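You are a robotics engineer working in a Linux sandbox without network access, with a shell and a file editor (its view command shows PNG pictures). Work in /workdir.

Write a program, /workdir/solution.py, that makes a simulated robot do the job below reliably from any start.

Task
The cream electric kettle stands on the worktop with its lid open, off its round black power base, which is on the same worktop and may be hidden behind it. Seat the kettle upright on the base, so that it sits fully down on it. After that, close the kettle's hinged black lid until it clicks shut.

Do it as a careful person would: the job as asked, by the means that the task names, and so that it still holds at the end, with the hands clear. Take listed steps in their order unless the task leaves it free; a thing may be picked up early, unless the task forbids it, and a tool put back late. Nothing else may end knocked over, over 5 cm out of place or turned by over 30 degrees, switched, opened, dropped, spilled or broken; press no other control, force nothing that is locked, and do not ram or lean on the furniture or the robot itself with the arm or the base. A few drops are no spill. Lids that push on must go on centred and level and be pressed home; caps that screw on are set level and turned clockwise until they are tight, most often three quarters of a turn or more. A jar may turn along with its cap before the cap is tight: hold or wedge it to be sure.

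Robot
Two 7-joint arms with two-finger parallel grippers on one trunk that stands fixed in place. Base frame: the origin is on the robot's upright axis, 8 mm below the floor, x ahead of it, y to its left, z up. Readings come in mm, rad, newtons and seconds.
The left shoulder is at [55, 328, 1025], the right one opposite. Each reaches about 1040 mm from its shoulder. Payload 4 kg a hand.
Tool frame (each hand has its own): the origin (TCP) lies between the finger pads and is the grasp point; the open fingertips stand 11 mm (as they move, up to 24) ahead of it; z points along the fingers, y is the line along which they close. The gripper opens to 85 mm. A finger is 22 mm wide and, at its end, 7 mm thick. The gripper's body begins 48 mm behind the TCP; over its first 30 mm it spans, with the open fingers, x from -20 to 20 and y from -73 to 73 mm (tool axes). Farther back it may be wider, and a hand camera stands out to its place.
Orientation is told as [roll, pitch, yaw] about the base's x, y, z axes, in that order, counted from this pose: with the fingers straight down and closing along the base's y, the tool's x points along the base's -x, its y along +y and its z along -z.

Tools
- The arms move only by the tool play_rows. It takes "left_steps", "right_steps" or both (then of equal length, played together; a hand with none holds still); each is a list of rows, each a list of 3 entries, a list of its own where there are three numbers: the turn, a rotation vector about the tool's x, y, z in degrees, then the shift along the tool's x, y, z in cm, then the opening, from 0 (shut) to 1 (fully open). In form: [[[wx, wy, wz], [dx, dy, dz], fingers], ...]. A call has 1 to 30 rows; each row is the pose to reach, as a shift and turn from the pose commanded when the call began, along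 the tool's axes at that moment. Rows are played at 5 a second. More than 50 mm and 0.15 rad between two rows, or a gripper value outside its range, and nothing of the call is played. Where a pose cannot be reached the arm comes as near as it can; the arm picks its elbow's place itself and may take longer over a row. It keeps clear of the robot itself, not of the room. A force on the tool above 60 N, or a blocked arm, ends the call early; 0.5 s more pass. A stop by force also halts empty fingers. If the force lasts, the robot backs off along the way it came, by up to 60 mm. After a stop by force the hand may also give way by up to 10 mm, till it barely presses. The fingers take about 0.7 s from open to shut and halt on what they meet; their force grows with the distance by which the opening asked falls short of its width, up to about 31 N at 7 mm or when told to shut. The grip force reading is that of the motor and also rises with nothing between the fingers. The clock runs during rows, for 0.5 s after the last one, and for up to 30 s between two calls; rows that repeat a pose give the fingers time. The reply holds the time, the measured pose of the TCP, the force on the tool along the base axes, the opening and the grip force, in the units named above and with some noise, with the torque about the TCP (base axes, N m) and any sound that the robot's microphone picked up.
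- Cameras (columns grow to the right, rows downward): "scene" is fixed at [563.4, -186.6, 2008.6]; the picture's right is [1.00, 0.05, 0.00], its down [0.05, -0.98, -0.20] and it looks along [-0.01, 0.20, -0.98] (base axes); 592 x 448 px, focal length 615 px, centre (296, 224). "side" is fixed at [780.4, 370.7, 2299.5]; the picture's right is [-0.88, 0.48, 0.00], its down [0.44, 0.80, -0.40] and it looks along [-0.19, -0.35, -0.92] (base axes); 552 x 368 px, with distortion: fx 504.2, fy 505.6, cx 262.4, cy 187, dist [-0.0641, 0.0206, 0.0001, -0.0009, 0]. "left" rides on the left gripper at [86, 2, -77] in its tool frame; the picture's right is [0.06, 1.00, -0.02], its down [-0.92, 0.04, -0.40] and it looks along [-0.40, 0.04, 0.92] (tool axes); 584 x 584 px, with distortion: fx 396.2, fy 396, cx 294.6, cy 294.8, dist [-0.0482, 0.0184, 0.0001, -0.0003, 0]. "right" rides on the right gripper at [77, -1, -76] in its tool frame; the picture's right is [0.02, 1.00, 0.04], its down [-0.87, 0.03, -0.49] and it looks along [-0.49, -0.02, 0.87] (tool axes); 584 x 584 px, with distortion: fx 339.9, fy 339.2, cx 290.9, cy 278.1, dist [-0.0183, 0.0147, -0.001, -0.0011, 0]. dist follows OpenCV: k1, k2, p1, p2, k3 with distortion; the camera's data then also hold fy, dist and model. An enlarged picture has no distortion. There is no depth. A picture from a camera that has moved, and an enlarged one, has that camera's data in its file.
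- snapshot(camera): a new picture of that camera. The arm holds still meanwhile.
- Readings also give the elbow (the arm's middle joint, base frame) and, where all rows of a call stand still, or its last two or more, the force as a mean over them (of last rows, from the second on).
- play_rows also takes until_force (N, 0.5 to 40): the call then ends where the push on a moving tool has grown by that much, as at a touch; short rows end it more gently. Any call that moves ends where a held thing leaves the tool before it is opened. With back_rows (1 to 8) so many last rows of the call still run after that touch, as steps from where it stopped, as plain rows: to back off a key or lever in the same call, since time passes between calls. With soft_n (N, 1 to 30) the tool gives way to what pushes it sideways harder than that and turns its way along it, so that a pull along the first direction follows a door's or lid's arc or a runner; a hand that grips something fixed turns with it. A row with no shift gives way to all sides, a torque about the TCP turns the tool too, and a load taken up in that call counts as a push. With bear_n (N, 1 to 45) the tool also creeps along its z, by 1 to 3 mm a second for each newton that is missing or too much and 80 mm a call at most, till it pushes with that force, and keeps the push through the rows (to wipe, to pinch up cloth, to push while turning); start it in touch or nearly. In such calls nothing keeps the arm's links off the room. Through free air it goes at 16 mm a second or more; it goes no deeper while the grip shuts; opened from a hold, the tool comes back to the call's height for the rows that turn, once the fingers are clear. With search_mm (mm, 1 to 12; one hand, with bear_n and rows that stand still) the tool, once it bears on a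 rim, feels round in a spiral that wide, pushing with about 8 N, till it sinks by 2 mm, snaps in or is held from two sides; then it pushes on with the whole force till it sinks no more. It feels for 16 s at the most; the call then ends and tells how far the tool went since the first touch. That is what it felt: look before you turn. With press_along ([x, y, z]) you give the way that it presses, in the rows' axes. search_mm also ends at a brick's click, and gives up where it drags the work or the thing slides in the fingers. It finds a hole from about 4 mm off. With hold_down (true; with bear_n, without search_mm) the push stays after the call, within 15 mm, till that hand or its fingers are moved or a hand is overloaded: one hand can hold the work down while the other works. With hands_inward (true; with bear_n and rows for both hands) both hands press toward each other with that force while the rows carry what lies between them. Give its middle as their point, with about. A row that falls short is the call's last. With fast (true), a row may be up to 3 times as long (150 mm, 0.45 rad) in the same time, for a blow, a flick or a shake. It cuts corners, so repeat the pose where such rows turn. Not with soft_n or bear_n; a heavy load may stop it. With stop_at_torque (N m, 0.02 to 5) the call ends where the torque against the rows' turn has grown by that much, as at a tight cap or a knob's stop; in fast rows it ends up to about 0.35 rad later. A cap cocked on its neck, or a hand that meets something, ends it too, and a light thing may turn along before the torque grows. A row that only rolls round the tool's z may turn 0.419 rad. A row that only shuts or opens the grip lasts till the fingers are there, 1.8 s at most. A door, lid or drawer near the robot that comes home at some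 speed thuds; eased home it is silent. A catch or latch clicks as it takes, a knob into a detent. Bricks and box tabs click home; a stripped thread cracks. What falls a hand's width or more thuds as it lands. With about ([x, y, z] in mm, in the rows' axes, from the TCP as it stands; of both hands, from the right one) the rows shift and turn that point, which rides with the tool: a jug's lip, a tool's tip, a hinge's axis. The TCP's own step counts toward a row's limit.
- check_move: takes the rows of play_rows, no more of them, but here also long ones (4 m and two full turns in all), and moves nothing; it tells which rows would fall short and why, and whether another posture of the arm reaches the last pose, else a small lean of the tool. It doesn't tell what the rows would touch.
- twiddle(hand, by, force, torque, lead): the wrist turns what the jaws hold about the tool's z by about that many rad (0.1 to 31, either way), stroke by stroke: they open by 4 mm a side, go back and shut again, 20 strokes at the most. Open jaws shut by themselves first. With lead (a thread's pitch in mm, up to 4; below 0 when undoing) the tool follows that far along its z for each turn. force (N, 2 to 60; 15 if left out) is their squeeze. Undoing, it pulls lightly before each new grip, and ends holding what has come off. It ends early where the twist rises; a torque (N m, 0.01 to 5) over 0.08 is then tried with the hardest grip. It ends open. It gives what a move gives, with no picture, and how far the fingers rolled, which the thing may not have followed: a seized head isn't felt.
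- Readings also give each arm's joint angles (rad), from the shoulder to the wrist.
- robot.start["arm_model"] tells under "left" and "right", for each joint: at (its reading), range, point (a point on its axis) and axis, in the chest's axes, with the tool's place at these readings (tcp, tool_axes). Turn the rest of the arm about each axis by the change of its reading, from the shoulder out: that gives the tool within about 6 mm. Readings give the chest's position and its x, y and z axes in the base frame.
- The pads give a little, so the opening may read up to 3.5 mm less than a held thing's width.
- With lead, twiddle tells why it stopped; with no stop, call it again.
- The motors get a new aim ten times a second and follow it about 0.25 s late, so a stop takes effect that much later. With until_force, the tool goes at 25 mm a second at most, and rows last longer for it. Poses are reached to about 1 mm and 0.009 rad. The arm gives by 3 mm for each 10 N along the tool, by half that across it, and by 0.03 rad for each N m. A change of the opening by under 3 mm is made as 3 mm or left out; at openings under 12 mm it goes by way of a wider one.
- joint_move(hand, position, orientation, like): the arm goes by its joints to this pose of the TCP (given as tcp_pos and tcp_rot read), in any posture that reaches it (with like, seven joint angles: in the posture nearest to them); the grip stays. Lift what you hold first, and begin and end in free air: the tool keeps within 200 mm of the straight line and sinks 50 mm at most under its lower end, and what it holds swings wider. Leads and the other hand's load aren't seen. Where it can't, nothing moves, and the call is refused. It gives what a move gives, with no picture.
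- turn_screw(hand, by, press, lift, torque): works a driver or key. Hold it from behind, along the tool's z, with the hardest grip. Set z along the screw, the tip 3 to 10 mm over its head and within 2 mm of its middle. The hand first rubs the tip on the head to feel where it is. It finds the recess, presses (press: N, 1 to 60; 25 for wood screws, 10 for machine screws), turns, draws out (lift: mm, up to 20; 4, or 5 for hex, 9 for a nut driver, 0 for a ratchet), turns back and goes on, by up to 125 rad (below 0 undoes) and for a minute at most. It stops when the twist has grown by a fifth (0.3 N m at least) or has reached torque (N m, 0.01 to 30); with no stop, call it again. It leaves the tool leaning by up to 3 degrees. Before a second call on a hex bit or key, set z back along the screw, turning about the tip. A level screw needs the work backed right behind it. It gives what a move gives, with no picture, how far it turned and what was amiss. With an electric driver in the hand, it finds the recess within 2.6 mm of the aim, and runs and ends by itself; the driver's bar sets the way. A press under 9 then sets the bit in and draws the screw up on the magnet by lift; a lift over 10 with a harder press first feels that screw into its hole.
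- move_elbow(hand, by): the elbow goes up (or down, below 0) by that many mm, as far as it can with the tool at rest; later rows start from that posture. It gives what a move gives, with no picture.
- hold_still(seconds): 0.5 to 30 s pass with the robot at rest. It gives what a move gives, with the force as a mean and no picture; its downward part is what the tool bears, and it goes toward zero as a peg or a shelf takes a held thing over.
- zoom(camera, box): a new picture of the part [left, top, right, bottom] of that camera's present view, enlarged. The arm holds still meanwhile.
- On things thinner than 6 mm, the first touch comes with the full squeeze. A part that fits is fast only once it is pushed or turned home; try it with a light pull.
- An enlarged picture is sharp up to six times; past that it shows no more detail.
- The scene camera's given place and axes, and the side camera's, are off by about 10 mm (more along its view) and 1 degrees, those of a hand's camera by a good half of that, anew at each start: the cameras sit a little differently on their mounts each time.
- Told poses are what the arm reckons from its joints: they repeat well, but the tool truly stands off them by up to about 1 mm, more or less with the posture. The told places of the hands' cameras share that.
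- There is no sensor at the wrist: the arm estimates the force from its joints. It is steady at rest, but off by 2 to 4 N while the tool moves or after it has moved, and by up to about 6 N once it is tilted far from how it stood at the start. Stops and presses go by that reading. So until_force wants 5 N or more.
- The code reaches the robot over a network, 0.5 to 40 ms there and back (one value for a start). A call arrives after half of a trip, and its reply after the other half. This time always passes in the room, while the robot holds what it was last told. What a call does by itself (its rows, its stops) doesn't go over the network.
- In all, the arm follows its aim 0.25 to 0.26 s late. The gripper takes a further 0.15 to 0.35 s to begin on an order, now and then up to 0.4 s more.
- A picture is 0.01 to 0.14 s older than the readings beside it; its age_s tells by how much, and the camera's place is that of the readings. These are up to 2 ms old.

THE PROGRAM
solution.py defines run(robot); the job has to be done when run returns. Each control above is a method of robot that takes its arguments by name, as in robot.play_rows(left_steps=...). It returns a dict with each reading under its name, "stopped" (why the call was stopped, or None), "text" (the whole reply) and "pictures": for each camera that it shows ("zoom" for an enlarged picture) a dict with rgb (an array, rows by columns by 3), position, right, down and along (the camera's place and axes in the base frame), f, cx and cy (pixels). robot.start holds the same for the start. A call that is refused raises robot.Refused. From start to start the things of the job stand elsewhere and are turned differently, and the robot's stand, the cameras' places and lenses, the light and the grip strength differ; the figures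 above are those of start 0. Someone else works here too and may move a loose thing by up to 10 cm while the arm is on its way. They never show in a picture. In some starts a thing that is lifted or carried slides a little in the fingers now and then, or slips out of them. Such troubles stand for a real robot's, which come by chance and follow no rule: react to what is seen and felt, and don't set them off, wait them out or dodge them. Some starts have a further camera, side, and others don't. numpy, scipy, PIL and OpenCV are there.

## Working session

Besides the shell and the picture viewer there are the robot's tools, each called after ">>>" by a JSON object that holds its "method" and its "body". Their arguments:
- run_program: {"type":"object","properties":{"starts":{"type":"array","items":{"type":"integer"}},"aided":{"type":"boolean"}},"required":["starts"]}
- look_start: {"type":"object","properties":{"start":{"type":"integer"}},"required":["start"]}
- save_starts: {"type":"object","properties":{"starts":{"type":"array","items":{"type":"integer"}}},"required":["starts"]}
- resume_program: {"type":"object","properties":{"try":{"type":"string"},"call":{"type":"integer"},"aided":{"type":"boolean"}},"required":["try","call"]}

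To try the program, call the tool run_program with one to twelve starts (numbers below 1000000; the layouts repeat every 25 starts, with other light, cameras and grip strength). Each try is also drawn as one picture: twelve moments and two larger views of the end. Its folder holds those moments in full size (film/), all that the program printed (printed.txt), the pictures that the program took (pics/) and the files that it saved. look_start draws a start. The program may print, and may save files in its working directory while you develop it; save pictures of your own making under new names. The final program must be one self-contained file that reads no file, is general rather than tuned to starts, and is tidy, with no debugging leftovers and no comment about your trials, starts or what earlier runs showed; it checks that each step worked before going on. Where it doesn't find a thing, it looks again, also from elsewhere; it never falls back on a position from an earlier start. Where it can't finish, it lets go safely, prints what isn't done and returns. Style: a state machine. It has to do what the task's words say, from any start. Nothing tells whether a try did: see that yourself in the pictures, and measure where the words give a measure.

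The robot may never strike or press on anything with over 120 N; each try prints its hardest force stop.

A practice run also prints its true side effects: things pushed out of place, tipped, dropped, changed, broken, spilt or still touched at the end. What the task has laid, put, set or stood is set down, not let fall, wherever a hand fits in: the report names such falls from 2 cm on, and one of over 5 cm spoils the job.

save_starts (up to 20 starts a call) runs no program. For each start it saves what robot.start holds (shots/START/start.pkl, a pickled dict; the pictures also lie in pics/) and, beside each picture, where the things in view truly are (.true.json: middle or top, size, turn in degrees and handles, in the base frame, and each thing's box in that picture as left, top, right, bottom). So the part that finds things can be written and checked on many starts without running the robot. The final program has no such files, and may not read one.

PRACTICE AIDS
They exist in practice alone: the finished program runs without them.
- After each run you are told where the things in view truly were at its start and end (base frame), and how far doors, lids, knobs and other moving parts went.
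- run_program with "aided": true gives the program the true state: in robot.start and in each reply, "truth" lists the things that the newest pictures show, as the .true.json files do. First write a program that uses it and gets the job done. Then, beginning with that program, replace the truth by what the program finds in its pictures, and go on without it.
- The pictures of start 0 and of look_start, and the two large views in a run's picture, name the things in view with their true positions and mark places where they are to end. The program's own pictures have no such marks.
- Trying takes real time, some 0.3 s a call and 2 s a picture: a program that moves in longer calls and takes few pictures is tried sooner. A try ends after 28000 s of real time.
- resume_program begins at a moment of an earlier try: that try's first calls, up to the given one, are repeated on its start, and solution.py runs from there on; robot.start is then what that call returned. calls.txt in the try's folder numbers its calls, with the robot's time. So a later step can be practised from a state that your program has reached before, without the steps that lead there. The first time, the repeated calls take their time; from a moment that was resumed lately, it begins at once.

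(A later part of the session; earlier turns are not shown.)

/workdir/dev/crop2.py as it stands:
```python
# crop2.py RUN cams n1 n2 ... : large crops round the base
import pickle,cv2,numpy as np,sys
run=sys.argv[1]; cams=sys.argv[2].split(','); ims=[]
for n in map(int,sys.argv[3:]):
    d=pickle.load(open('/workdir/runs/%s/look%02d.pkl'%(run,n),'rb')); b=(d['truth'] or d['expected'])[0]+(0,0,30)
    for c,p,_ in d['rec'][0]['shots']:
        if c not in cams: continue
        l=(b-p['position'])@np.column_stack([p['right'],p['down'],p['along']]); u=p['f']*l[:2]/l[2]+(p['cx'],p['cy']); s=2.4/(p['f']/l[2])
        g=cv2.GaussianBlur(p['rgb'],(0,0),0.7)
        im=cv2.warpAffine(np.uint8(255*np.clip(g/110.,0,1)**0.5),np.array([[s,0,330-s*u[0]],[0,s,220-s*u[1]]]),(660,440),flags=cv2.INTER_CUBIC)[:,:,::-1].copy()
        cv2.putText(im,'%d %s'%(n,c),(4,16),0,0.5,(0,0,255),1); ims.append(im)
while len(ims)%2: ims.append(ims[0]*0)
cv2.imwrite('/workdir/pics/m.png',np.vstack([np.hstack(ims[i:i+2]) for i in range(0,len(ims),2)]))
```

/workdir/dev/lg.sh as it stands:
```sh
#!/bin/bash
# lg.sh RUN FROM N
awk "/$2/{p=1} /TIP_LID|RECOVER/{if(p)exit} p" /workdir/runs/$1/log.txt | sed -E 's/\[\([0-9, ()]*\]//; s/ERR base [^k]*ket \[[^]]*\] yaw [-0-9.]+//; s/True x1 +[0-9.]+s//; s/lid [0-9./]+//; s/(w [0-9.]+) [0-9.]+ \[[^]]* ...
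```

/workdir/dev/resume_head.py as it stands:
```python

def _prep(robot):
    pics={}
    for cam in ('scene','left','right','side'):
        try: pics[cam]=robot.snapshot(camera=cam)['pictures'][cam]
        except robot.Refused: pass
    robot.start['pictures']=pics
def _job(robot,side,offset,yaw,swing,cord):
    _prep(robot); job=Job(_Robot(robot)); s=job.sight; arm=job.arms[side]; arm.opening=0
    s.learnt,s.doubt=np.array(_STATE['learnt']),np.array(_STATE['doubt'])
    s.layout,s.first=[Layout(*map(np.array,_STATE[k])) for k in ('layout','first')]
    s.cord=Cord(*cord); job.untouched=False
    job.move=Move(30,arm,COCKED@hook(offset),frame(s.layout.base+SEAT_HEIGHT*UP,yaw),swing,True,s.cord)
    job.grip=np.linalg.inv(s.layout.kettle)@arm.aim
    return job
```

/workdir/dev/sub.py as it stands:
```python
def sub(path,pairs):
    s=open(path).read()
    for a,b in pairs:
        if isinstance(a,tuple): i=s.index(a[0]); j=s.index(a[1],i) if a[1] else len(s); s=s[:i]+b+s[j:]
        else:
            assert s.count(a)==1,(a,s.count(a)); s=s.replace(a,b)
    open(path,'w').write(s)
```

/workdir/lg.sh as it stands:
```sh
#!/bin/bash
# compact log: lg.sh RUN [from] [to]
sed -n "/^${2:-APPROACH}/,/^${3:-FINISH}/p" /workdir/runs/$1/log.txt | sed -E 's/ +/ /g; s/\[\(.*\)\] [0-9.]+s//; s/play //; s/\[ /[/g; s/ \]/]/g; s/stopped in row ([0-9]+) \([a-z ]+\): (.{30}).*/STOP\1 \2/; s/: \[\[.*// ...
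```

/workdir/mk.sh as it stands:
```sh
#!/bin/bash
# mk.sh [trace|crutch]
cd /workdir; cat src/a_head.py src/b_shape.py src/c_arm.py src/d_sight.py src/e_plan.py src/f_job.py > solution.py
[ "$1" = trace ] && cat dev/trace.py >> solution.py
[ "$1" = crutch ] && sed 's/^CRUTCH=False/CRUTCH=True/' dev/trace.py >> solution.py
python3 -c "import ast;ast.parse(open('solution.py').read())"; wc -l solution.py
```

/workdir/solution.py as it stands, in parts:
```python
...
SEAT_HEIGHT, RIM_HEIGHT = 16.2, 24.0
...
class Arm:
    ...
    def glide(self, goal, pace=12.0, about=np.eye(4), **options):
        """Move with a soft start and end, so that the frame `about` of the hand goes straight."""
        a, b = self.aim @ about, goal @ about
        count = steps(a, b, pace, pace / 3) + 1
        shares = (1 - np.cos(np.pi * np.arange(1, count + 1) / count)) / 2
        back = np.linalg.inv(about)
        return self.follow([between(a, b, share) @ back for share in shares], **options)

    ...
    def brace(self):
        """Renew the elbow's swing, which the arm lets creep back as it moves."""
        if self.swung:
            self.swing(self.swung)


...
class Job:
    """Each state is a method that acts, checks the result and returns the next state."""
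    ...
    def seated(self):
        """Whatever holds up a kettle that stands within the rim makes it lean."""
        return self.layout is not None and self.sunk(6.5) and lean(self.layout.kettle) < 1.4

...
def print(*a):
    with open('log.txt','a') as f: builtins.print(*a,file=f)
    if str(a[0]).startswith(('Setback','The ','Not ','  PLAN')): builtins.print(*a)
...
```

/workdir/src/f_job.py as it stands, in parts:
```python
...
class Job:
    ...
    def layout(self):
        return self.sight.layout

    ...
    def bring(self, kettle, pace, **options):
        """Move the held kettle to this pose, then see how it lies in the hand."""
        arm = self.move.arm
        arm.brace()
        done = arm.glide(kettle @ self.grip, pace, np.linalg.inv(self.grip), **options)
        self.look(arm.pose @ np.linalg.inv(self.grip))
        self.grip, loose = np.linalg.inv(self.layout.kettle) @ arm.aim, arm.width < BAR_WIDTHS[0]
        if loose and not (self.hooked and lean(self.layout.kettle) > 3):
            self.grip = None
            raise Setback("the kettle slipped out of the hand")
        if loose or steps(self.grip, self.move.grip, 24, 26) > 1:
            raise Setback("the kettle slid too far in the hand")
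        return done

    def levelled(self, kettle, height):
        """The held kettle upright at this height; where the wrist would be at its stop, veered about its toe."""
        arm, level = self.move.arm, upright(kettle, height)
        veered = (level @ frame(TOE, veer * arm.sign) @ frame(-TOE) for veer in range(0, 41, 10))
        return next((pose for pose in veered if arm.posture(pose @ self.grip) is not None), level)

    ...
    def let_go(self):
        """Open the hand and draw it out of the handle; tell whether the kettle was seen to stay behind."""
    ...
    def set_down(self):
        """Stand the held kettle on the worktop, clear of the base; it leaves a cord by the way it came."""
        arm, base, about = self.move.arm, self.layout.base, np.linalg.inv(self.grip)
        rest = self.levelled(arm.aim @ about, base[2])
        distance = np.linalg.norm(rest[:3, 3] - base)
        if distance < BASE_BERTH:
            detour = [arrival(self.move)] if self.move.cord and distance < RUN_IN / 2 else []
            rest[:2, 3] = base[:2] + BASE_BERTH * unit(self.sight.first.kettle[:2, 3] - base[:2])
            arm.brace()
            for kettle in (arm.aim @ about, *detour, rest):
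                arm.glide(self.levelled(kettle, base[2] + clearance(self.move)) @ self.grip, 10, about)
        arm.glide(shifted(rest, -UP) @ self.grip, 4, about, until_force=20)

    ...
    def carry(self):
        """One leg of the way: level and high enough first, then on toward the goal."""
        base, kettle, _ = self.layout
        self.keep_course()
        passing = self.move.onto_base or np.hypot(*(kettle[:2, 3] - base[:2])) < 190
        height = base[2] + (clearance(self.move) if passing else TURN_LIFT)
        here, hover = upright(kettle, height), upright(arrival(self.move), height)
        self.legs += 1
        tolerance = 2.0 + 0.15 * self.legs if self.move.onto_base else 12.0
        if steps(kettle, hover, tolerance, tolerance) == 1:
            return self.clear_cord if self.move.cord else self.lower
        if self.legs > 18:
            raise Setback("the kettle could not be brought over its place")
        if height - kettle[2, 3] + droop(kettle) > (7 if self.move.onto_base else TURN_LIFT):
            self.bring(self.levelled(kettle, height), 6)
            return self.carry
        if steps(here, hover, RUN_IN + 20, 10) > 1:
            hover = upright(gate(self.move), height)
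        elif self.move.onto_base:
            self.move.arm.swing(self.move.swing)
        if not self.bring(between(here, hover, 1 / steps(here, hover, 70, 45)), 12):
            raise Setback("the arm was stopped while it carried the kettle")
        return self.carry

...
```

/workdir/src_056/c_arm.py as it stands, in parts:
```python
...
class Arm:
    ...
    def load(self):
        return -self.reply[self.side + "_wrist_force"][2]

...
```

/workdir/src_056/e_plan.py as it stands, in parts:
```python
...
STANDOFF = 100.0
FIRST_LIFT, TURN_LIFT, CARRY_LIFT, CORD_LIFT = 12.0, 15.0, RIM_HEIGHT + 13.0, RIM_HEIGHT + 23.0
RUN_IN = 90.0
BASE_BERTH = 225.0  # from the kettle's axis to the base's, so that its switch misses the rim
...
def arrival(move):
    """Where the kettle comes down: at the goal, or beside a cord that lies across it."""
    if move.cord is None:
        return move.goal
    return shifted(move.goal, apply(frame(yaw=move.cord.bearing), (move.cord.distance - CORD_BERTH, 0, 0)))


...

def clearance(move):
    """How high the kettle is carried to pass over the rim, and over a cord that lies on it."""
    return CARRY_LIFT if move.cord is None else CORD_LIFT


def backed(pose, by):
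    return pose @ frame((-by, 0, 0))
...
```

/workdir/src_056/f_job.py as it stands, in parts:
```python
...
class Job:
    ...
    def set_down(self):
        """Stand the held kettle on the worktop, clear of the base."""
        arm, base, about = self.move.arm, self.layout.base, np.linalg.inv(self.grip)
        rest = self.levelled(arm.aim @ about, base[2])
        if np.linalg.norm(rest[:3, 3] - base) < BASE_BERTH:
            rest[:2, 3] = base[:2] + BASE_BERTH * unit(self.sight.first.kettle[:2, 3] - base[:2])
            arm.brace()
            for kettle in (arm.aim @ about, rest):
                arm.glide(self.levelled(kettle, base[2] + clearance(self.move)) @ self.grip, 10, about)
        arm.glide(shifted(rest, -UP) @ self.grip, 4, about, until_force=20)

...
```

```bash
cd /workdir && dev/lg.sh 060_start664513 play 30; python3 dev/crop2.py 060_start664513 scene,side 2 3 4
```

```text
    play left 244.1 [865.7, 175.0, 1131.5] F [0.6, -0.5, -6.0] w 28.1    
  look 0   lean 0.6/1  byaw 88.0 [890.  81.] off [ 2.  -3.7 38. ]
    play left 247.0 [888.1, 137.2, 1138.9] F [0.2, -0.5, -6.8] w 28.1    
  look 1   lean 1.8/2  byaw 88.0 [890.  81.] off [ 22.9 -36.8  43.3]
    play left 249.8 [836.6, 146.9, 1141.6] F [1.2, -1.6, -7.1] w 28.1    
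  look 2   lean 1.3/1  byaw 88.0 [890.  81.] off [-24.  -26.7  46.4]
    play left 252.4 [799.5, 155.4, 1140.4] F [2.1, -0.7, -6.9] w 28.1    
  look 3   lean 6.7/7  byaw 83.0 [876.  89.] off [-37.4 -29.7  48.2]
    play left 255.2 [760.5, 160.5, 1141.0] F [0.6, -0.3, -5.6] w 28.1    
  look 4   lean 0.4/1  byaw 82.0 [873.  91.] off [-81.8 -27.   47.1]
    play left 258.9 [720.9, 167.8, 1147.8] F [0.1, 0.6, -5.8] w 28.1    
  look 5   lean 0.8/1  byaw 82.0 [873.  91.] off [-118.5  -20.2   55.1]
    play left 261.6 [684.1, 173.1, 1139.4] F [0.6, -0.6, -5.9] w 28.1    
  look 6   lean 0.3/0  byaw 82.0 [873.  91.] off [-157.1  -12.8   45.2]
    play left 264.6 [634.9, 182.9, 1141.0] F [1.1, 0.2, -5.7] w 28.1    
  look 7   lean 0.2/0  byaw 82.0 [873.  91.] off [-206.2   -2.6   46.7]
```

View /workdir/pics/m.png

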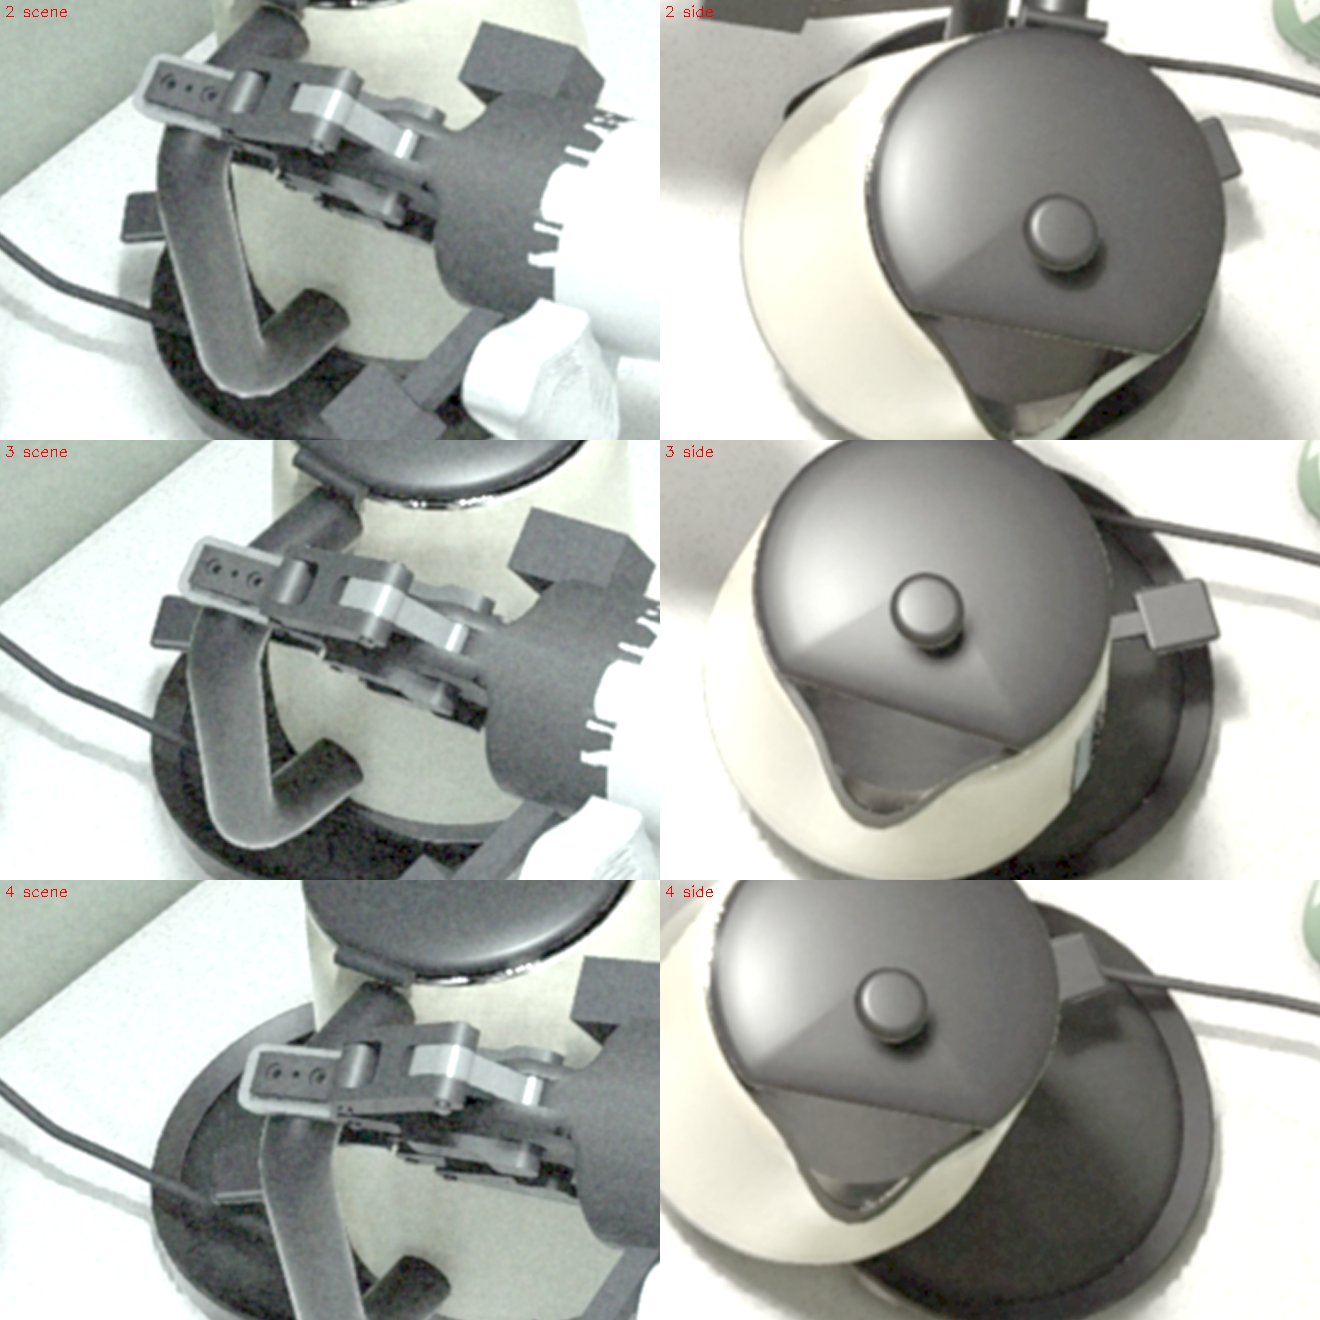

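```bash
cd /workdir && export OMP_NUM_THREADS=1 && python3 - <<'E'
exec(open('dev/sub.py').read())
sub('src/f_job.py',[
('''        """Stand the held kettle on the worktop, clear of the base; it leaves a cord by the way it came."""
''','''        """Stand the held kettle on the worktop, clear of the base; a cord that was pushed aside arches higher."""
'''),
('''        distance = np.linalg.norm(rest[:3, 3] - base)
        if distance < BASE_BERTH:
            detour = [arrival(self.move)] if self.move.cord and distance < RUN_IN / 2 else []
''','''        if np.linalg.norm(rest[:3, 3] - base) < BASE_BERTH:
'''),
('''            arm.brace()
            for kettle in (arm.aim @ about, *detour, rest):
                arm.glide(self.levelled(kettle, base[2] + clearance(self.move)) @ self.grip, 10, about)
''','''            height = base[2] + (CARRY_LIFT if self.move.cord is None else ARCH_LIFT)
            arm.brace()
            for kettle in (arm.aim @ about, rest):
                arm.glide(self.levelled(kettle, height) @ self.grip, 10, about)
'''),
('''        passing = self.move.onto_base or np.hypot(*(kettle[:2, 3] - base[:2])) < 190
        height = base[2] + (clearance(self.move) if passing else TURN_LIFT)
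''','''        height = base[2] + TURN_LIFT
        if self.move.onto_base or np.hypot(*(kettle[:2, 3] - base[:2])) < 190:
            height = base[2] + (CARRY_LIFT if self.move.cord is None else CORD_LIFT)
'''),
])
sub('src/e_plan.py',[('''def clearance(move):
    """How high the kettle is carried to pass over the rim, and over a cord that lies on it."""
    return CARRY_LIFT if move.cord is None else CORD_LIFT


''',''),
('''FIRST_LIFT, TURN_LIFT, CARRY_LIFT, CORD_LIFT = 12.0, 15.0, RIM_HEIGHT + 13.0, RIM_HEIGHT + 23.0
''','''FIRST_LIFT, TURN_LIFT = 12.0, 15.0
CARRY_LIFT, CORD_LIFT, ARCH_LIFT = RIM_HEIGHT + 13.0, RIM_HEIGHT + 23.0, RIM_HEIGHT + 48.0
''')])
E
./mk.sh trace && cat dev/state_clean.py dev/resume_head.py >> solution.py && cat >> solution.py <<'E'

def run(robot):
    job=_job(robot,0,94,105,45,(120,36,0.53)); job.legs=1; job.move.arm.swung=45
    job.set_down(); job.let_go()
    print('The end',job.layout.base,job.layout.kettle[:3,3])
E
```

```text
1401 solution.py
```

>>> {"method": "resume_program", "body": {"try": "056_start664513", "call": 202, "aided": true}}

```text
start 664513: the program ran to its end; ended at 273 s after 19 calls; force stops 0; side effects: none; picture: runs/061_start664513/film.png
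truly, at the start (base frame, mm): kettle middle [651.0, 84.0, 1017.0], turned 1.0 degrees; kettle base top [891.0, 67.0, 936.0], turned -172.0 degrees; kettle lid middle [673.0, 85.0, 1176.0], turned to 82.0 degrees (shut 0.0, open 82.0); towel warmer door middle [694.0, -361.0, 1118.0], turned to 0.0 degrees (shut 0.0, open 110.0); sponge middle [523.0, 265.0, 936.0]; dish cloth middle [850.0, -354.0, 1260.0], its own corners [[710.0, -224.0, 1261.0], [719.0, -484.0, 1261.0], [981.0, -479.0, 1260.0], [973.0, -219.0, 1262.0]], 100% lying open; top right counter drawer middle [713.0, -387.0, 797.0], slid to 0.0 (shut 0.0, open 475.0); kettle switch middle [677.0, -12.0, 941.0], turned to -0.0 degrees (shut 0.0, open 14.0)
truly, at the end (base frame, mm): kettle middle [663.0, 109.0, 1017.0], turned 105.0 degrees; kettle base top [890.0, 82.0, 936.0], turned 177.0 degrees; kettle lid middle [670.0, 82.0, 1121.0], turned to 2.9 degrees (shut 0.0, open 82.0); sponge middle [523.0, 265.0, 936.0]; kettle switch middle [750.0, 157.0, 941.0], turned to 0.0 degrees (shut 0.0, open 14.0); towel warmer door middle [694.0, -361.0, 1118.0], turned to 0.0 degrees (shut 0.0, open 110.0); kettle base cord middle [912.0, 148.0, 975.0]; kettle base middle [890.0, 82.0, 931.0], turned 87.0 degrees; dish cloth middle [850.0, -354.0, 1260.0], its own corners [[710.0, -224.0, 1261.0], [719.0, -484.0, 1261.0], [981.0, -479.0, 1260.0], [973.0, -219.0, 1262.0]], 100% lying open
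truly, parts that move: kettle lid turns from 0 (shut) to 82 (open) degrees: 82 at the start, 2.9 to 82 on the way, 2.9 at the end; towel warmer door turns from 0 (shut) to 110 (open) degrees: 0 at the start, 0 to 0 on the way, 0 at the end; top right counter drawer slides from 0 (shut) to 475 (open) mm: 0 at the start, 0 to 0 on the way, 0 at the end; kettle switch turns from 0 (shut) to 14 (open) degrees: -0 at the start, -0 to -0 on the way, 0 at the end; soap dispenser pump slides from 0 (shut) to 13 (open) mm: -0 at the start, -0 to -0 on the way, -0 at the end; tap lever turns from 0 (shut) to 40 (open) degrees: 0 at the start, 0 to 0 on the way, 0 at the end
The end [893.4  77.3 917.9] [673.1  74.2 919.4]
```

```bash
cd /workdir && grep -h "look" runs/060_start664513/log.txt runs/061_start664513/log.txt | cut -c1-150; python3 - <<'E'
import json,glob
for f in ['runs/056_start664513/pics/000_scene.json','shots/664513/pics/000_scene.json']+sorted(glob.glob('runs/061_start664513/pics/*scene.json'))[:2]:
    j=json.load(open(f)); print(f,j['position'],j['along'])
E
```

```text
  look 0 True x1 [(141, 174), (280, 322), (122, 160)] 1.0s ERR base [ 3.3 -1.  -1.6] ket [-0.4 -3.1  1.5] yaw -0.1 lean 0.6/1 lid 2.9/2.9 byaw 88.0 [8
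  look 1 True x1 [(122, 154), (264, 332), (114, 156)] 1.1s ERR base [ 3.7 -2.8 -1.5] ket [-1.6 -1.2  0.9] yaw -0.3 lean 1.8/2 lid 2.9/2.9 byaw 88.0 [8
  look 2 True x1 [(112, 143), (239, 311), (116, 155)] 1.0s ERR base [ 1.9 -3.7 -1.4] ket [-0.8 -2.2 -0. ] yaw -0.4 lean 1.3/1 lid 2.9/2.9 byaw 88.0 [8
  look 3 True x1 [(148, 183), (249, 314), (125, 158)] 1.0s ERR base [ 2.2 -3.9 -1.2] ket [11.3 -2.4  2.1] yaw -0.4 lean 6.7/7 lid 3.2/2.9 byaw 83.0 [8
  look 4 True x1 [(174, 204), (257, 371), (107, 140)] 1.0s ERR base [ 2.2 -3.3 -0.9] ket [ 0.8 -4.   1.2] yaw -0.7 lean 0.4/1 lid 2.6/2.9 byaw 82.0 [8
  look 5 True x1 [(183, 230), (312, 399), (121, 154)] 1.1s ERR base [ 2.4 -3.5 -0.8] ket [ 2.2 -4.4  2.2] yaw -0.8 lean 0.8/1 lid 2.9/2.9 byaw 82.0 [8
  look 6 True x1 [(235, 285), (344, 438), (127, 157)] 1.0s ERR base [ 2.3 -3.4 -0.7] ket [ 1.  -3.7  1.5] yaw 0.1 lean 0.3/0 lid 2.9/2.9 byaw 82.0 [87
  look 7 True x1 [(305, 345), (339, 446), (121, 155)] 1.1s ERR base [ 2.1 -3.2 -0.5] ket [ 0.7 -2.3  2.1] yaw 0.1 lean 0.2/0 lid 2.9/2.9 byaw 82.0 [87
  look 0 True x1 [(342, 403), (618, 746), (139, 166)] 1.1s ERR base [ 3.4 -4.7 -1.1] ket [ 2.  -4.4  0.4] yaw -0.5 lean 0.2/0 lid 3.8/2.9 byaw 87.0 [8
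runs/056_start664513/pics/000_scene.json [250.8, 429.7, 1831.5] [0.4418, -0.5035, -0.7425]
shots/664513/pics/000_scene.json [250.8, 429.7, 1831.5] [0.4418, -0.5035, -0.7425]
runs/061_start664513/pics/229_scene.json [250.8, 429.7, 1831.5] [0.4418, -0.5035, -0.7425]
```

```bash
cd /workdir && sed -i "s/for cam in ('scene','left','right','side')/for cam in ('scene','right','left','side')/" dev/resume_head.py && ./mk.sh trace && cat >> solution.py <<'E'

_seated,_lower=Job.seated.fget,Job.lower
def lower(s):
    s.downs=getattr(s,'downs',0)+s.move.onto_base; return _lower(s)
Job.lower=lower
Job.seated=property(lambda s: getattr(s,'downs',0)>1 and _seated(s))
E
```

```text
1401 solution.py
```

>>> {"method": "run_program", "body": {"starts": [1,3,5], "aided": true}}

```text
start 1: the program ran to its end; ended at 313 s after 219 calls; force stops 0; side effects: none; picture: runs/062_start1/film.png
truly, at the start (base frame, mm): kettle middle [575.0, -102.0, 1016.0], turned -10.0 degrees; kettle base top [828.0, -154.0, 935.0], turned -7.0 degrees; kettle lid middle [597.0, -105.0, 1174.0], turned to 82.0 degrees (shut 0.0, open 82.0); kettle switch middle [581.0, -201.0, 940.0], turned to 0.0 degrees (shut 0.0, open 14.0); towel warmer door middle [610.0, -541.0, 1117.0], turned to 0.0 degrees (shut 0.0, open 110.0); sponge middle [577.0, 108.0, 934.0]
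truly, at the end (base frame, mm): kettle middle [805.0, -134.0, 1032.0], turned 141.0 degrees; kettle base top [828.0, -154.0, 935.0], turned -7.0 degrees; kettle lid middle [826.0, -152.0, 1133.0], turned to -0.0 degrees (shut 0.0, open 82.0); towel warmer door middle [610.0, -541.0, 1117.0], turned to 0.0 degrees (shut 0.0, open 110.0); sponge middle [577.0, 108.0, 934.0]; dish cloth middle [766.0, -559.0, 1259.0], its own corners [[649.0, -408.0, 1259.0], [616.0, -666.0, 1259.0], [876.0, -703.0, 1259.0], [909.0, -445.0, 1261.0]], 100% lying open
truly, parts that move: kettle lid turns from 0 (shut) to 82 (open) degrees: 82 at the start, -0 to 82 on the way, -0 at the end; kettle switch turns from 0 (shut) to 14 (open) degrees: 0 at the start, 0 to 0 on the way, 0 at the end; towel warmer door turns from 0 (shut) to 110 (open) degrees: 0 at the start, 0 to 0 on the way, 0 at the end; soap dispenser pump slides from 0 (shut) to 13 (open) mm: -0 at the start, -0 to -0 on the way, -0 at the end
  PLAN cord 332 42 0.20
  PLAN 22.8 left offset 94 from [543.9 -96.4 917.4] -11 to [ 828.1 -154.7  933.6] 105 swing 60 2.0s
  PLAN 39.7 right offset 70 from [ 827.7 -157.1  934. ] 105 to [ 827.8 -154.4  933.7] 141 swing 0 2.1s
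The kettle is seated on its base.
The lid is shut.

start 3: the program ran to its end; ended at 397 s after 297 calls; force stops 0; side effects: none; picture: runs/062_start3/film.png
truly, at the start (base frame, mm): kettle middle [672.0, -66.0, 998.0], turned -5.0 degrees; kettle base top [978.0, -108.0, 917.0], turned 71.0 degrees; kettle lid middle [693.0, -67.0, 1157.0], turned to 82.0 degrees (shut 0.0, open 82.0); towel warmer door middle [658.0, -477.0, 1099.0], turned to 0.0 degrees (shut 0.0, open 110.0); sponge middle [622.0, 172.0, 917.0]; kettle switch middle [687.0, -164.0, 922.0], turned to -0.0 degrees (shut 0.0, open 14.0); towel warmer switch middle [642.0, -625.0, 934.0], turned to -7.0 degrees (shut -7.0, open 7.0)
truly, at the end (base frame, mm): kettle middle [961.0, -81.0, 1014.0], turned 123.0 degrees; kettle base top [978.0, -108.0, 917.0], turned 71.0 degrees; kettle lid middle [976.0, -105.0, 1115.0], turned to -0.0 degrees (shut 0.0, open 82.0); towel warmer door middle [658.0, -477.0, 1099.0], turned to 0.0 degrees (shut 0.0, open 110.0); sponge middle [622.0, 172.0, 917.0]; dish cloth middle [814.0, -495.0, 1241.0], its own corners [[696.0, -344.0, 1242.0], [664.0, -603.0, 1242.0], [924.0, -639.0, 1241.0], [957.0, -381.0, 1243.0]], 100% lying open
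truly, parts that move: kettle lid turns from 0 (shut) to 82 (open) degrees: 82 at the start, -0 to 82 on the way, -0 at the end; towel warmer door turns from 0 (shut) to 110 (open) degrees: 0 at the start, 0 to 0 on the way, 0 at the end; kettle switch turns from 0 (shut) to 14 (open) degrees: -0 at the start, -0 to -0 on the way, 0 at the end; towel warmer switch turns from -7 (shut) to 7 (open) degrees: -7 at the start, -7 to -7 on the way, -7 at the end; soap dispenser pump slides from 0 (shut) to 13 (open) mm: -0 at the start, -0 to -0 on the way, -0 at the end
  PLAN cord 312 45 0.15
  PLAN 12.9 left offset 104 from [639.8 -64.  898.9] -5 to [640.5 -64.3 898.9] 75 swing 0 2.0s
  PLAN 29.3 right offset 70 from [641.1 -65.  899.2] 75 to [ 978.  -108.9  915.4] 123 swing -60 1.8s
  PLAN 29.4 right offset 70 from [ 975.9 -107.3  915.7] 123 to [ 977.7 -107.9  915.6] 123 swing -60 2.0s
The kettle is seated on its base.
The lid is shut.

start 5: the program ran to its end; ended at 323 s after 252 calls; force stops 0; side effects: none; picture: runs/062_start5/film.png
truly, at the start (base frame, mm): kettle middle [606.0, 24.0, 1003.0], turned 152.0 degrees; kettle base top [870.0, 13.0, 922.0], turned 0.0 degrees; kettle lid middle [587.0, 34.0, 1162.0], turned to 82.0 degrees (shut 0.0, open 82.0); sponge middle [564.0, 234.0, 922.0]; towel warmer door middle [696.0, -395.0, 1105.0], turned to 0.0 degrees (shut 0.0, open 110.0); kettle switch middle [631.0, 120.0, 928.0], turned to -0.0 degrees (shut 0.0, open 14.0)
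truly, at the end (base frame, mm): kettle middle [844.0, 33.0, 1019.0], turned 141.0 degrees; kettle base top [870.0, 13.0, 922.0], turned 0.0 degrees; kettle lid middle [866.0, 15.0, 1120.0], turned to -0.0 degrees (shut 0.0, open 82.0); towel warmer door middle [696.0, -395.0, 1105.0], turned to 0.0 degrees (shut 0.0, open 110.0); sponge middle [564.0, 234.0, 922.0]; dish cloth middle [852.0, -396.0, 1246.0], its own corners [[719.0, -259.0, 1247.0], [715.0, -519.0, 1247.0], [977.0, -527.0, 1247.0], [982.0, -267.0, 1248.0]], 100% lying open
truly, parts that move: kettle lid turns from 0 (shut) to 82 (open) degrees: 82 at the start, -0 to 82 on the way, -0 at the end; towel warmer door turns from 0 (shut) to 110 (open) degrees: 0 at the start, 0 to 0 on the way, 0 at the end; kettle switch turns from 0 (shut) to 14 (open) degrees: -0 at the start, -0 to -0 on the way, 0 at the end; soap dispenser pump slides from 0 (shut) to 14 (open) mm: -0 at the start, -0 to -0 on the way, -0 at the end
  PLAN cord 36 51 0.17
  PLAN 25.1 right offset 94 from [634.3   9.3 905.3] 152 to [870.1  14.2 921.5] 114 swing 30 2.1s
  PLAN 39.7 right offset 70 from [869.7  13.9 921.6] 114 to [869.2  14.1 922. ] 141 swing 0 2.1s
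The kettle is seated on its base.
The lid is shut.
```

```bash
cd /workdir && ./mk.sh && awk 'length>120' solution.py | wc -l && grep -n "open(\|pickle\|truth\|clearance" solution.py; cp solution.py dev/solution_063.py; rm -rf src_063; cp -r src src_063; sed -n 1,30p solution.py; python3 - <<'E'
import random,ast,re
r=random.SystemRandom(); print([r.randrange(1000,1000000) for _ in range(12)]); print([r.randrange(1000,1000000) for _ in range(12)])
s=open('solution.py').read(); t=ast.parse(s)
names={n.name for n in ast.walk(t) if isinstance(n,(ast.FunctionDef,ast.ClassDef))}|{n.id for b in t.body if isinstance(b,ast.Assign) for x in b.targets for n in ast.walk(x) if isinstance(n,ast.Name)}
print('unused',[n for n in names if len(re.findall(r'\b%s\b'%n,s))<2])
E
```

```text
1329 solution.py
0
"""Seat the electric kettle on its power base, then click its lid shut.

The kettle and the base are found by fitting their outlines to the pictures of
all cameras.  The kettle is carried by the top bar of its handle with one finger
through the loop, which holds it level.  Lengths are in mm, angles in degrees
(joint angles in rad), places in the robot's base frame.
"""
import itertools
from collections import namedtuple

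import cv2
import numpy as np
from scipy.linalg import block_diag
from scipy.ndimage import gaussian_filter1d, map_coordinates, maximum_filter
from scipy.spatial import ConvexHull
from scipy.spatial.transform import Rotation

UP = np.array([0.0, 0.0, 1.0])


class Setback(Exception):
    """A step did not work out."""


# ---------------------------------------------------------------- geometry

def unit(v):
    return v / np.maximum(np.linalg.norm(v, axis=-1, keepdims=True), 1e-9)


[205922, 872841, 103829, 295534, 100351, 945200, 803595, 393102, 12288, 697287, 412818, 50634]
[780037, 773631, 731740, 254315, 28897, 80536, 480023, 258684, 452957, 998369, 810333, 129997]
unused []
```

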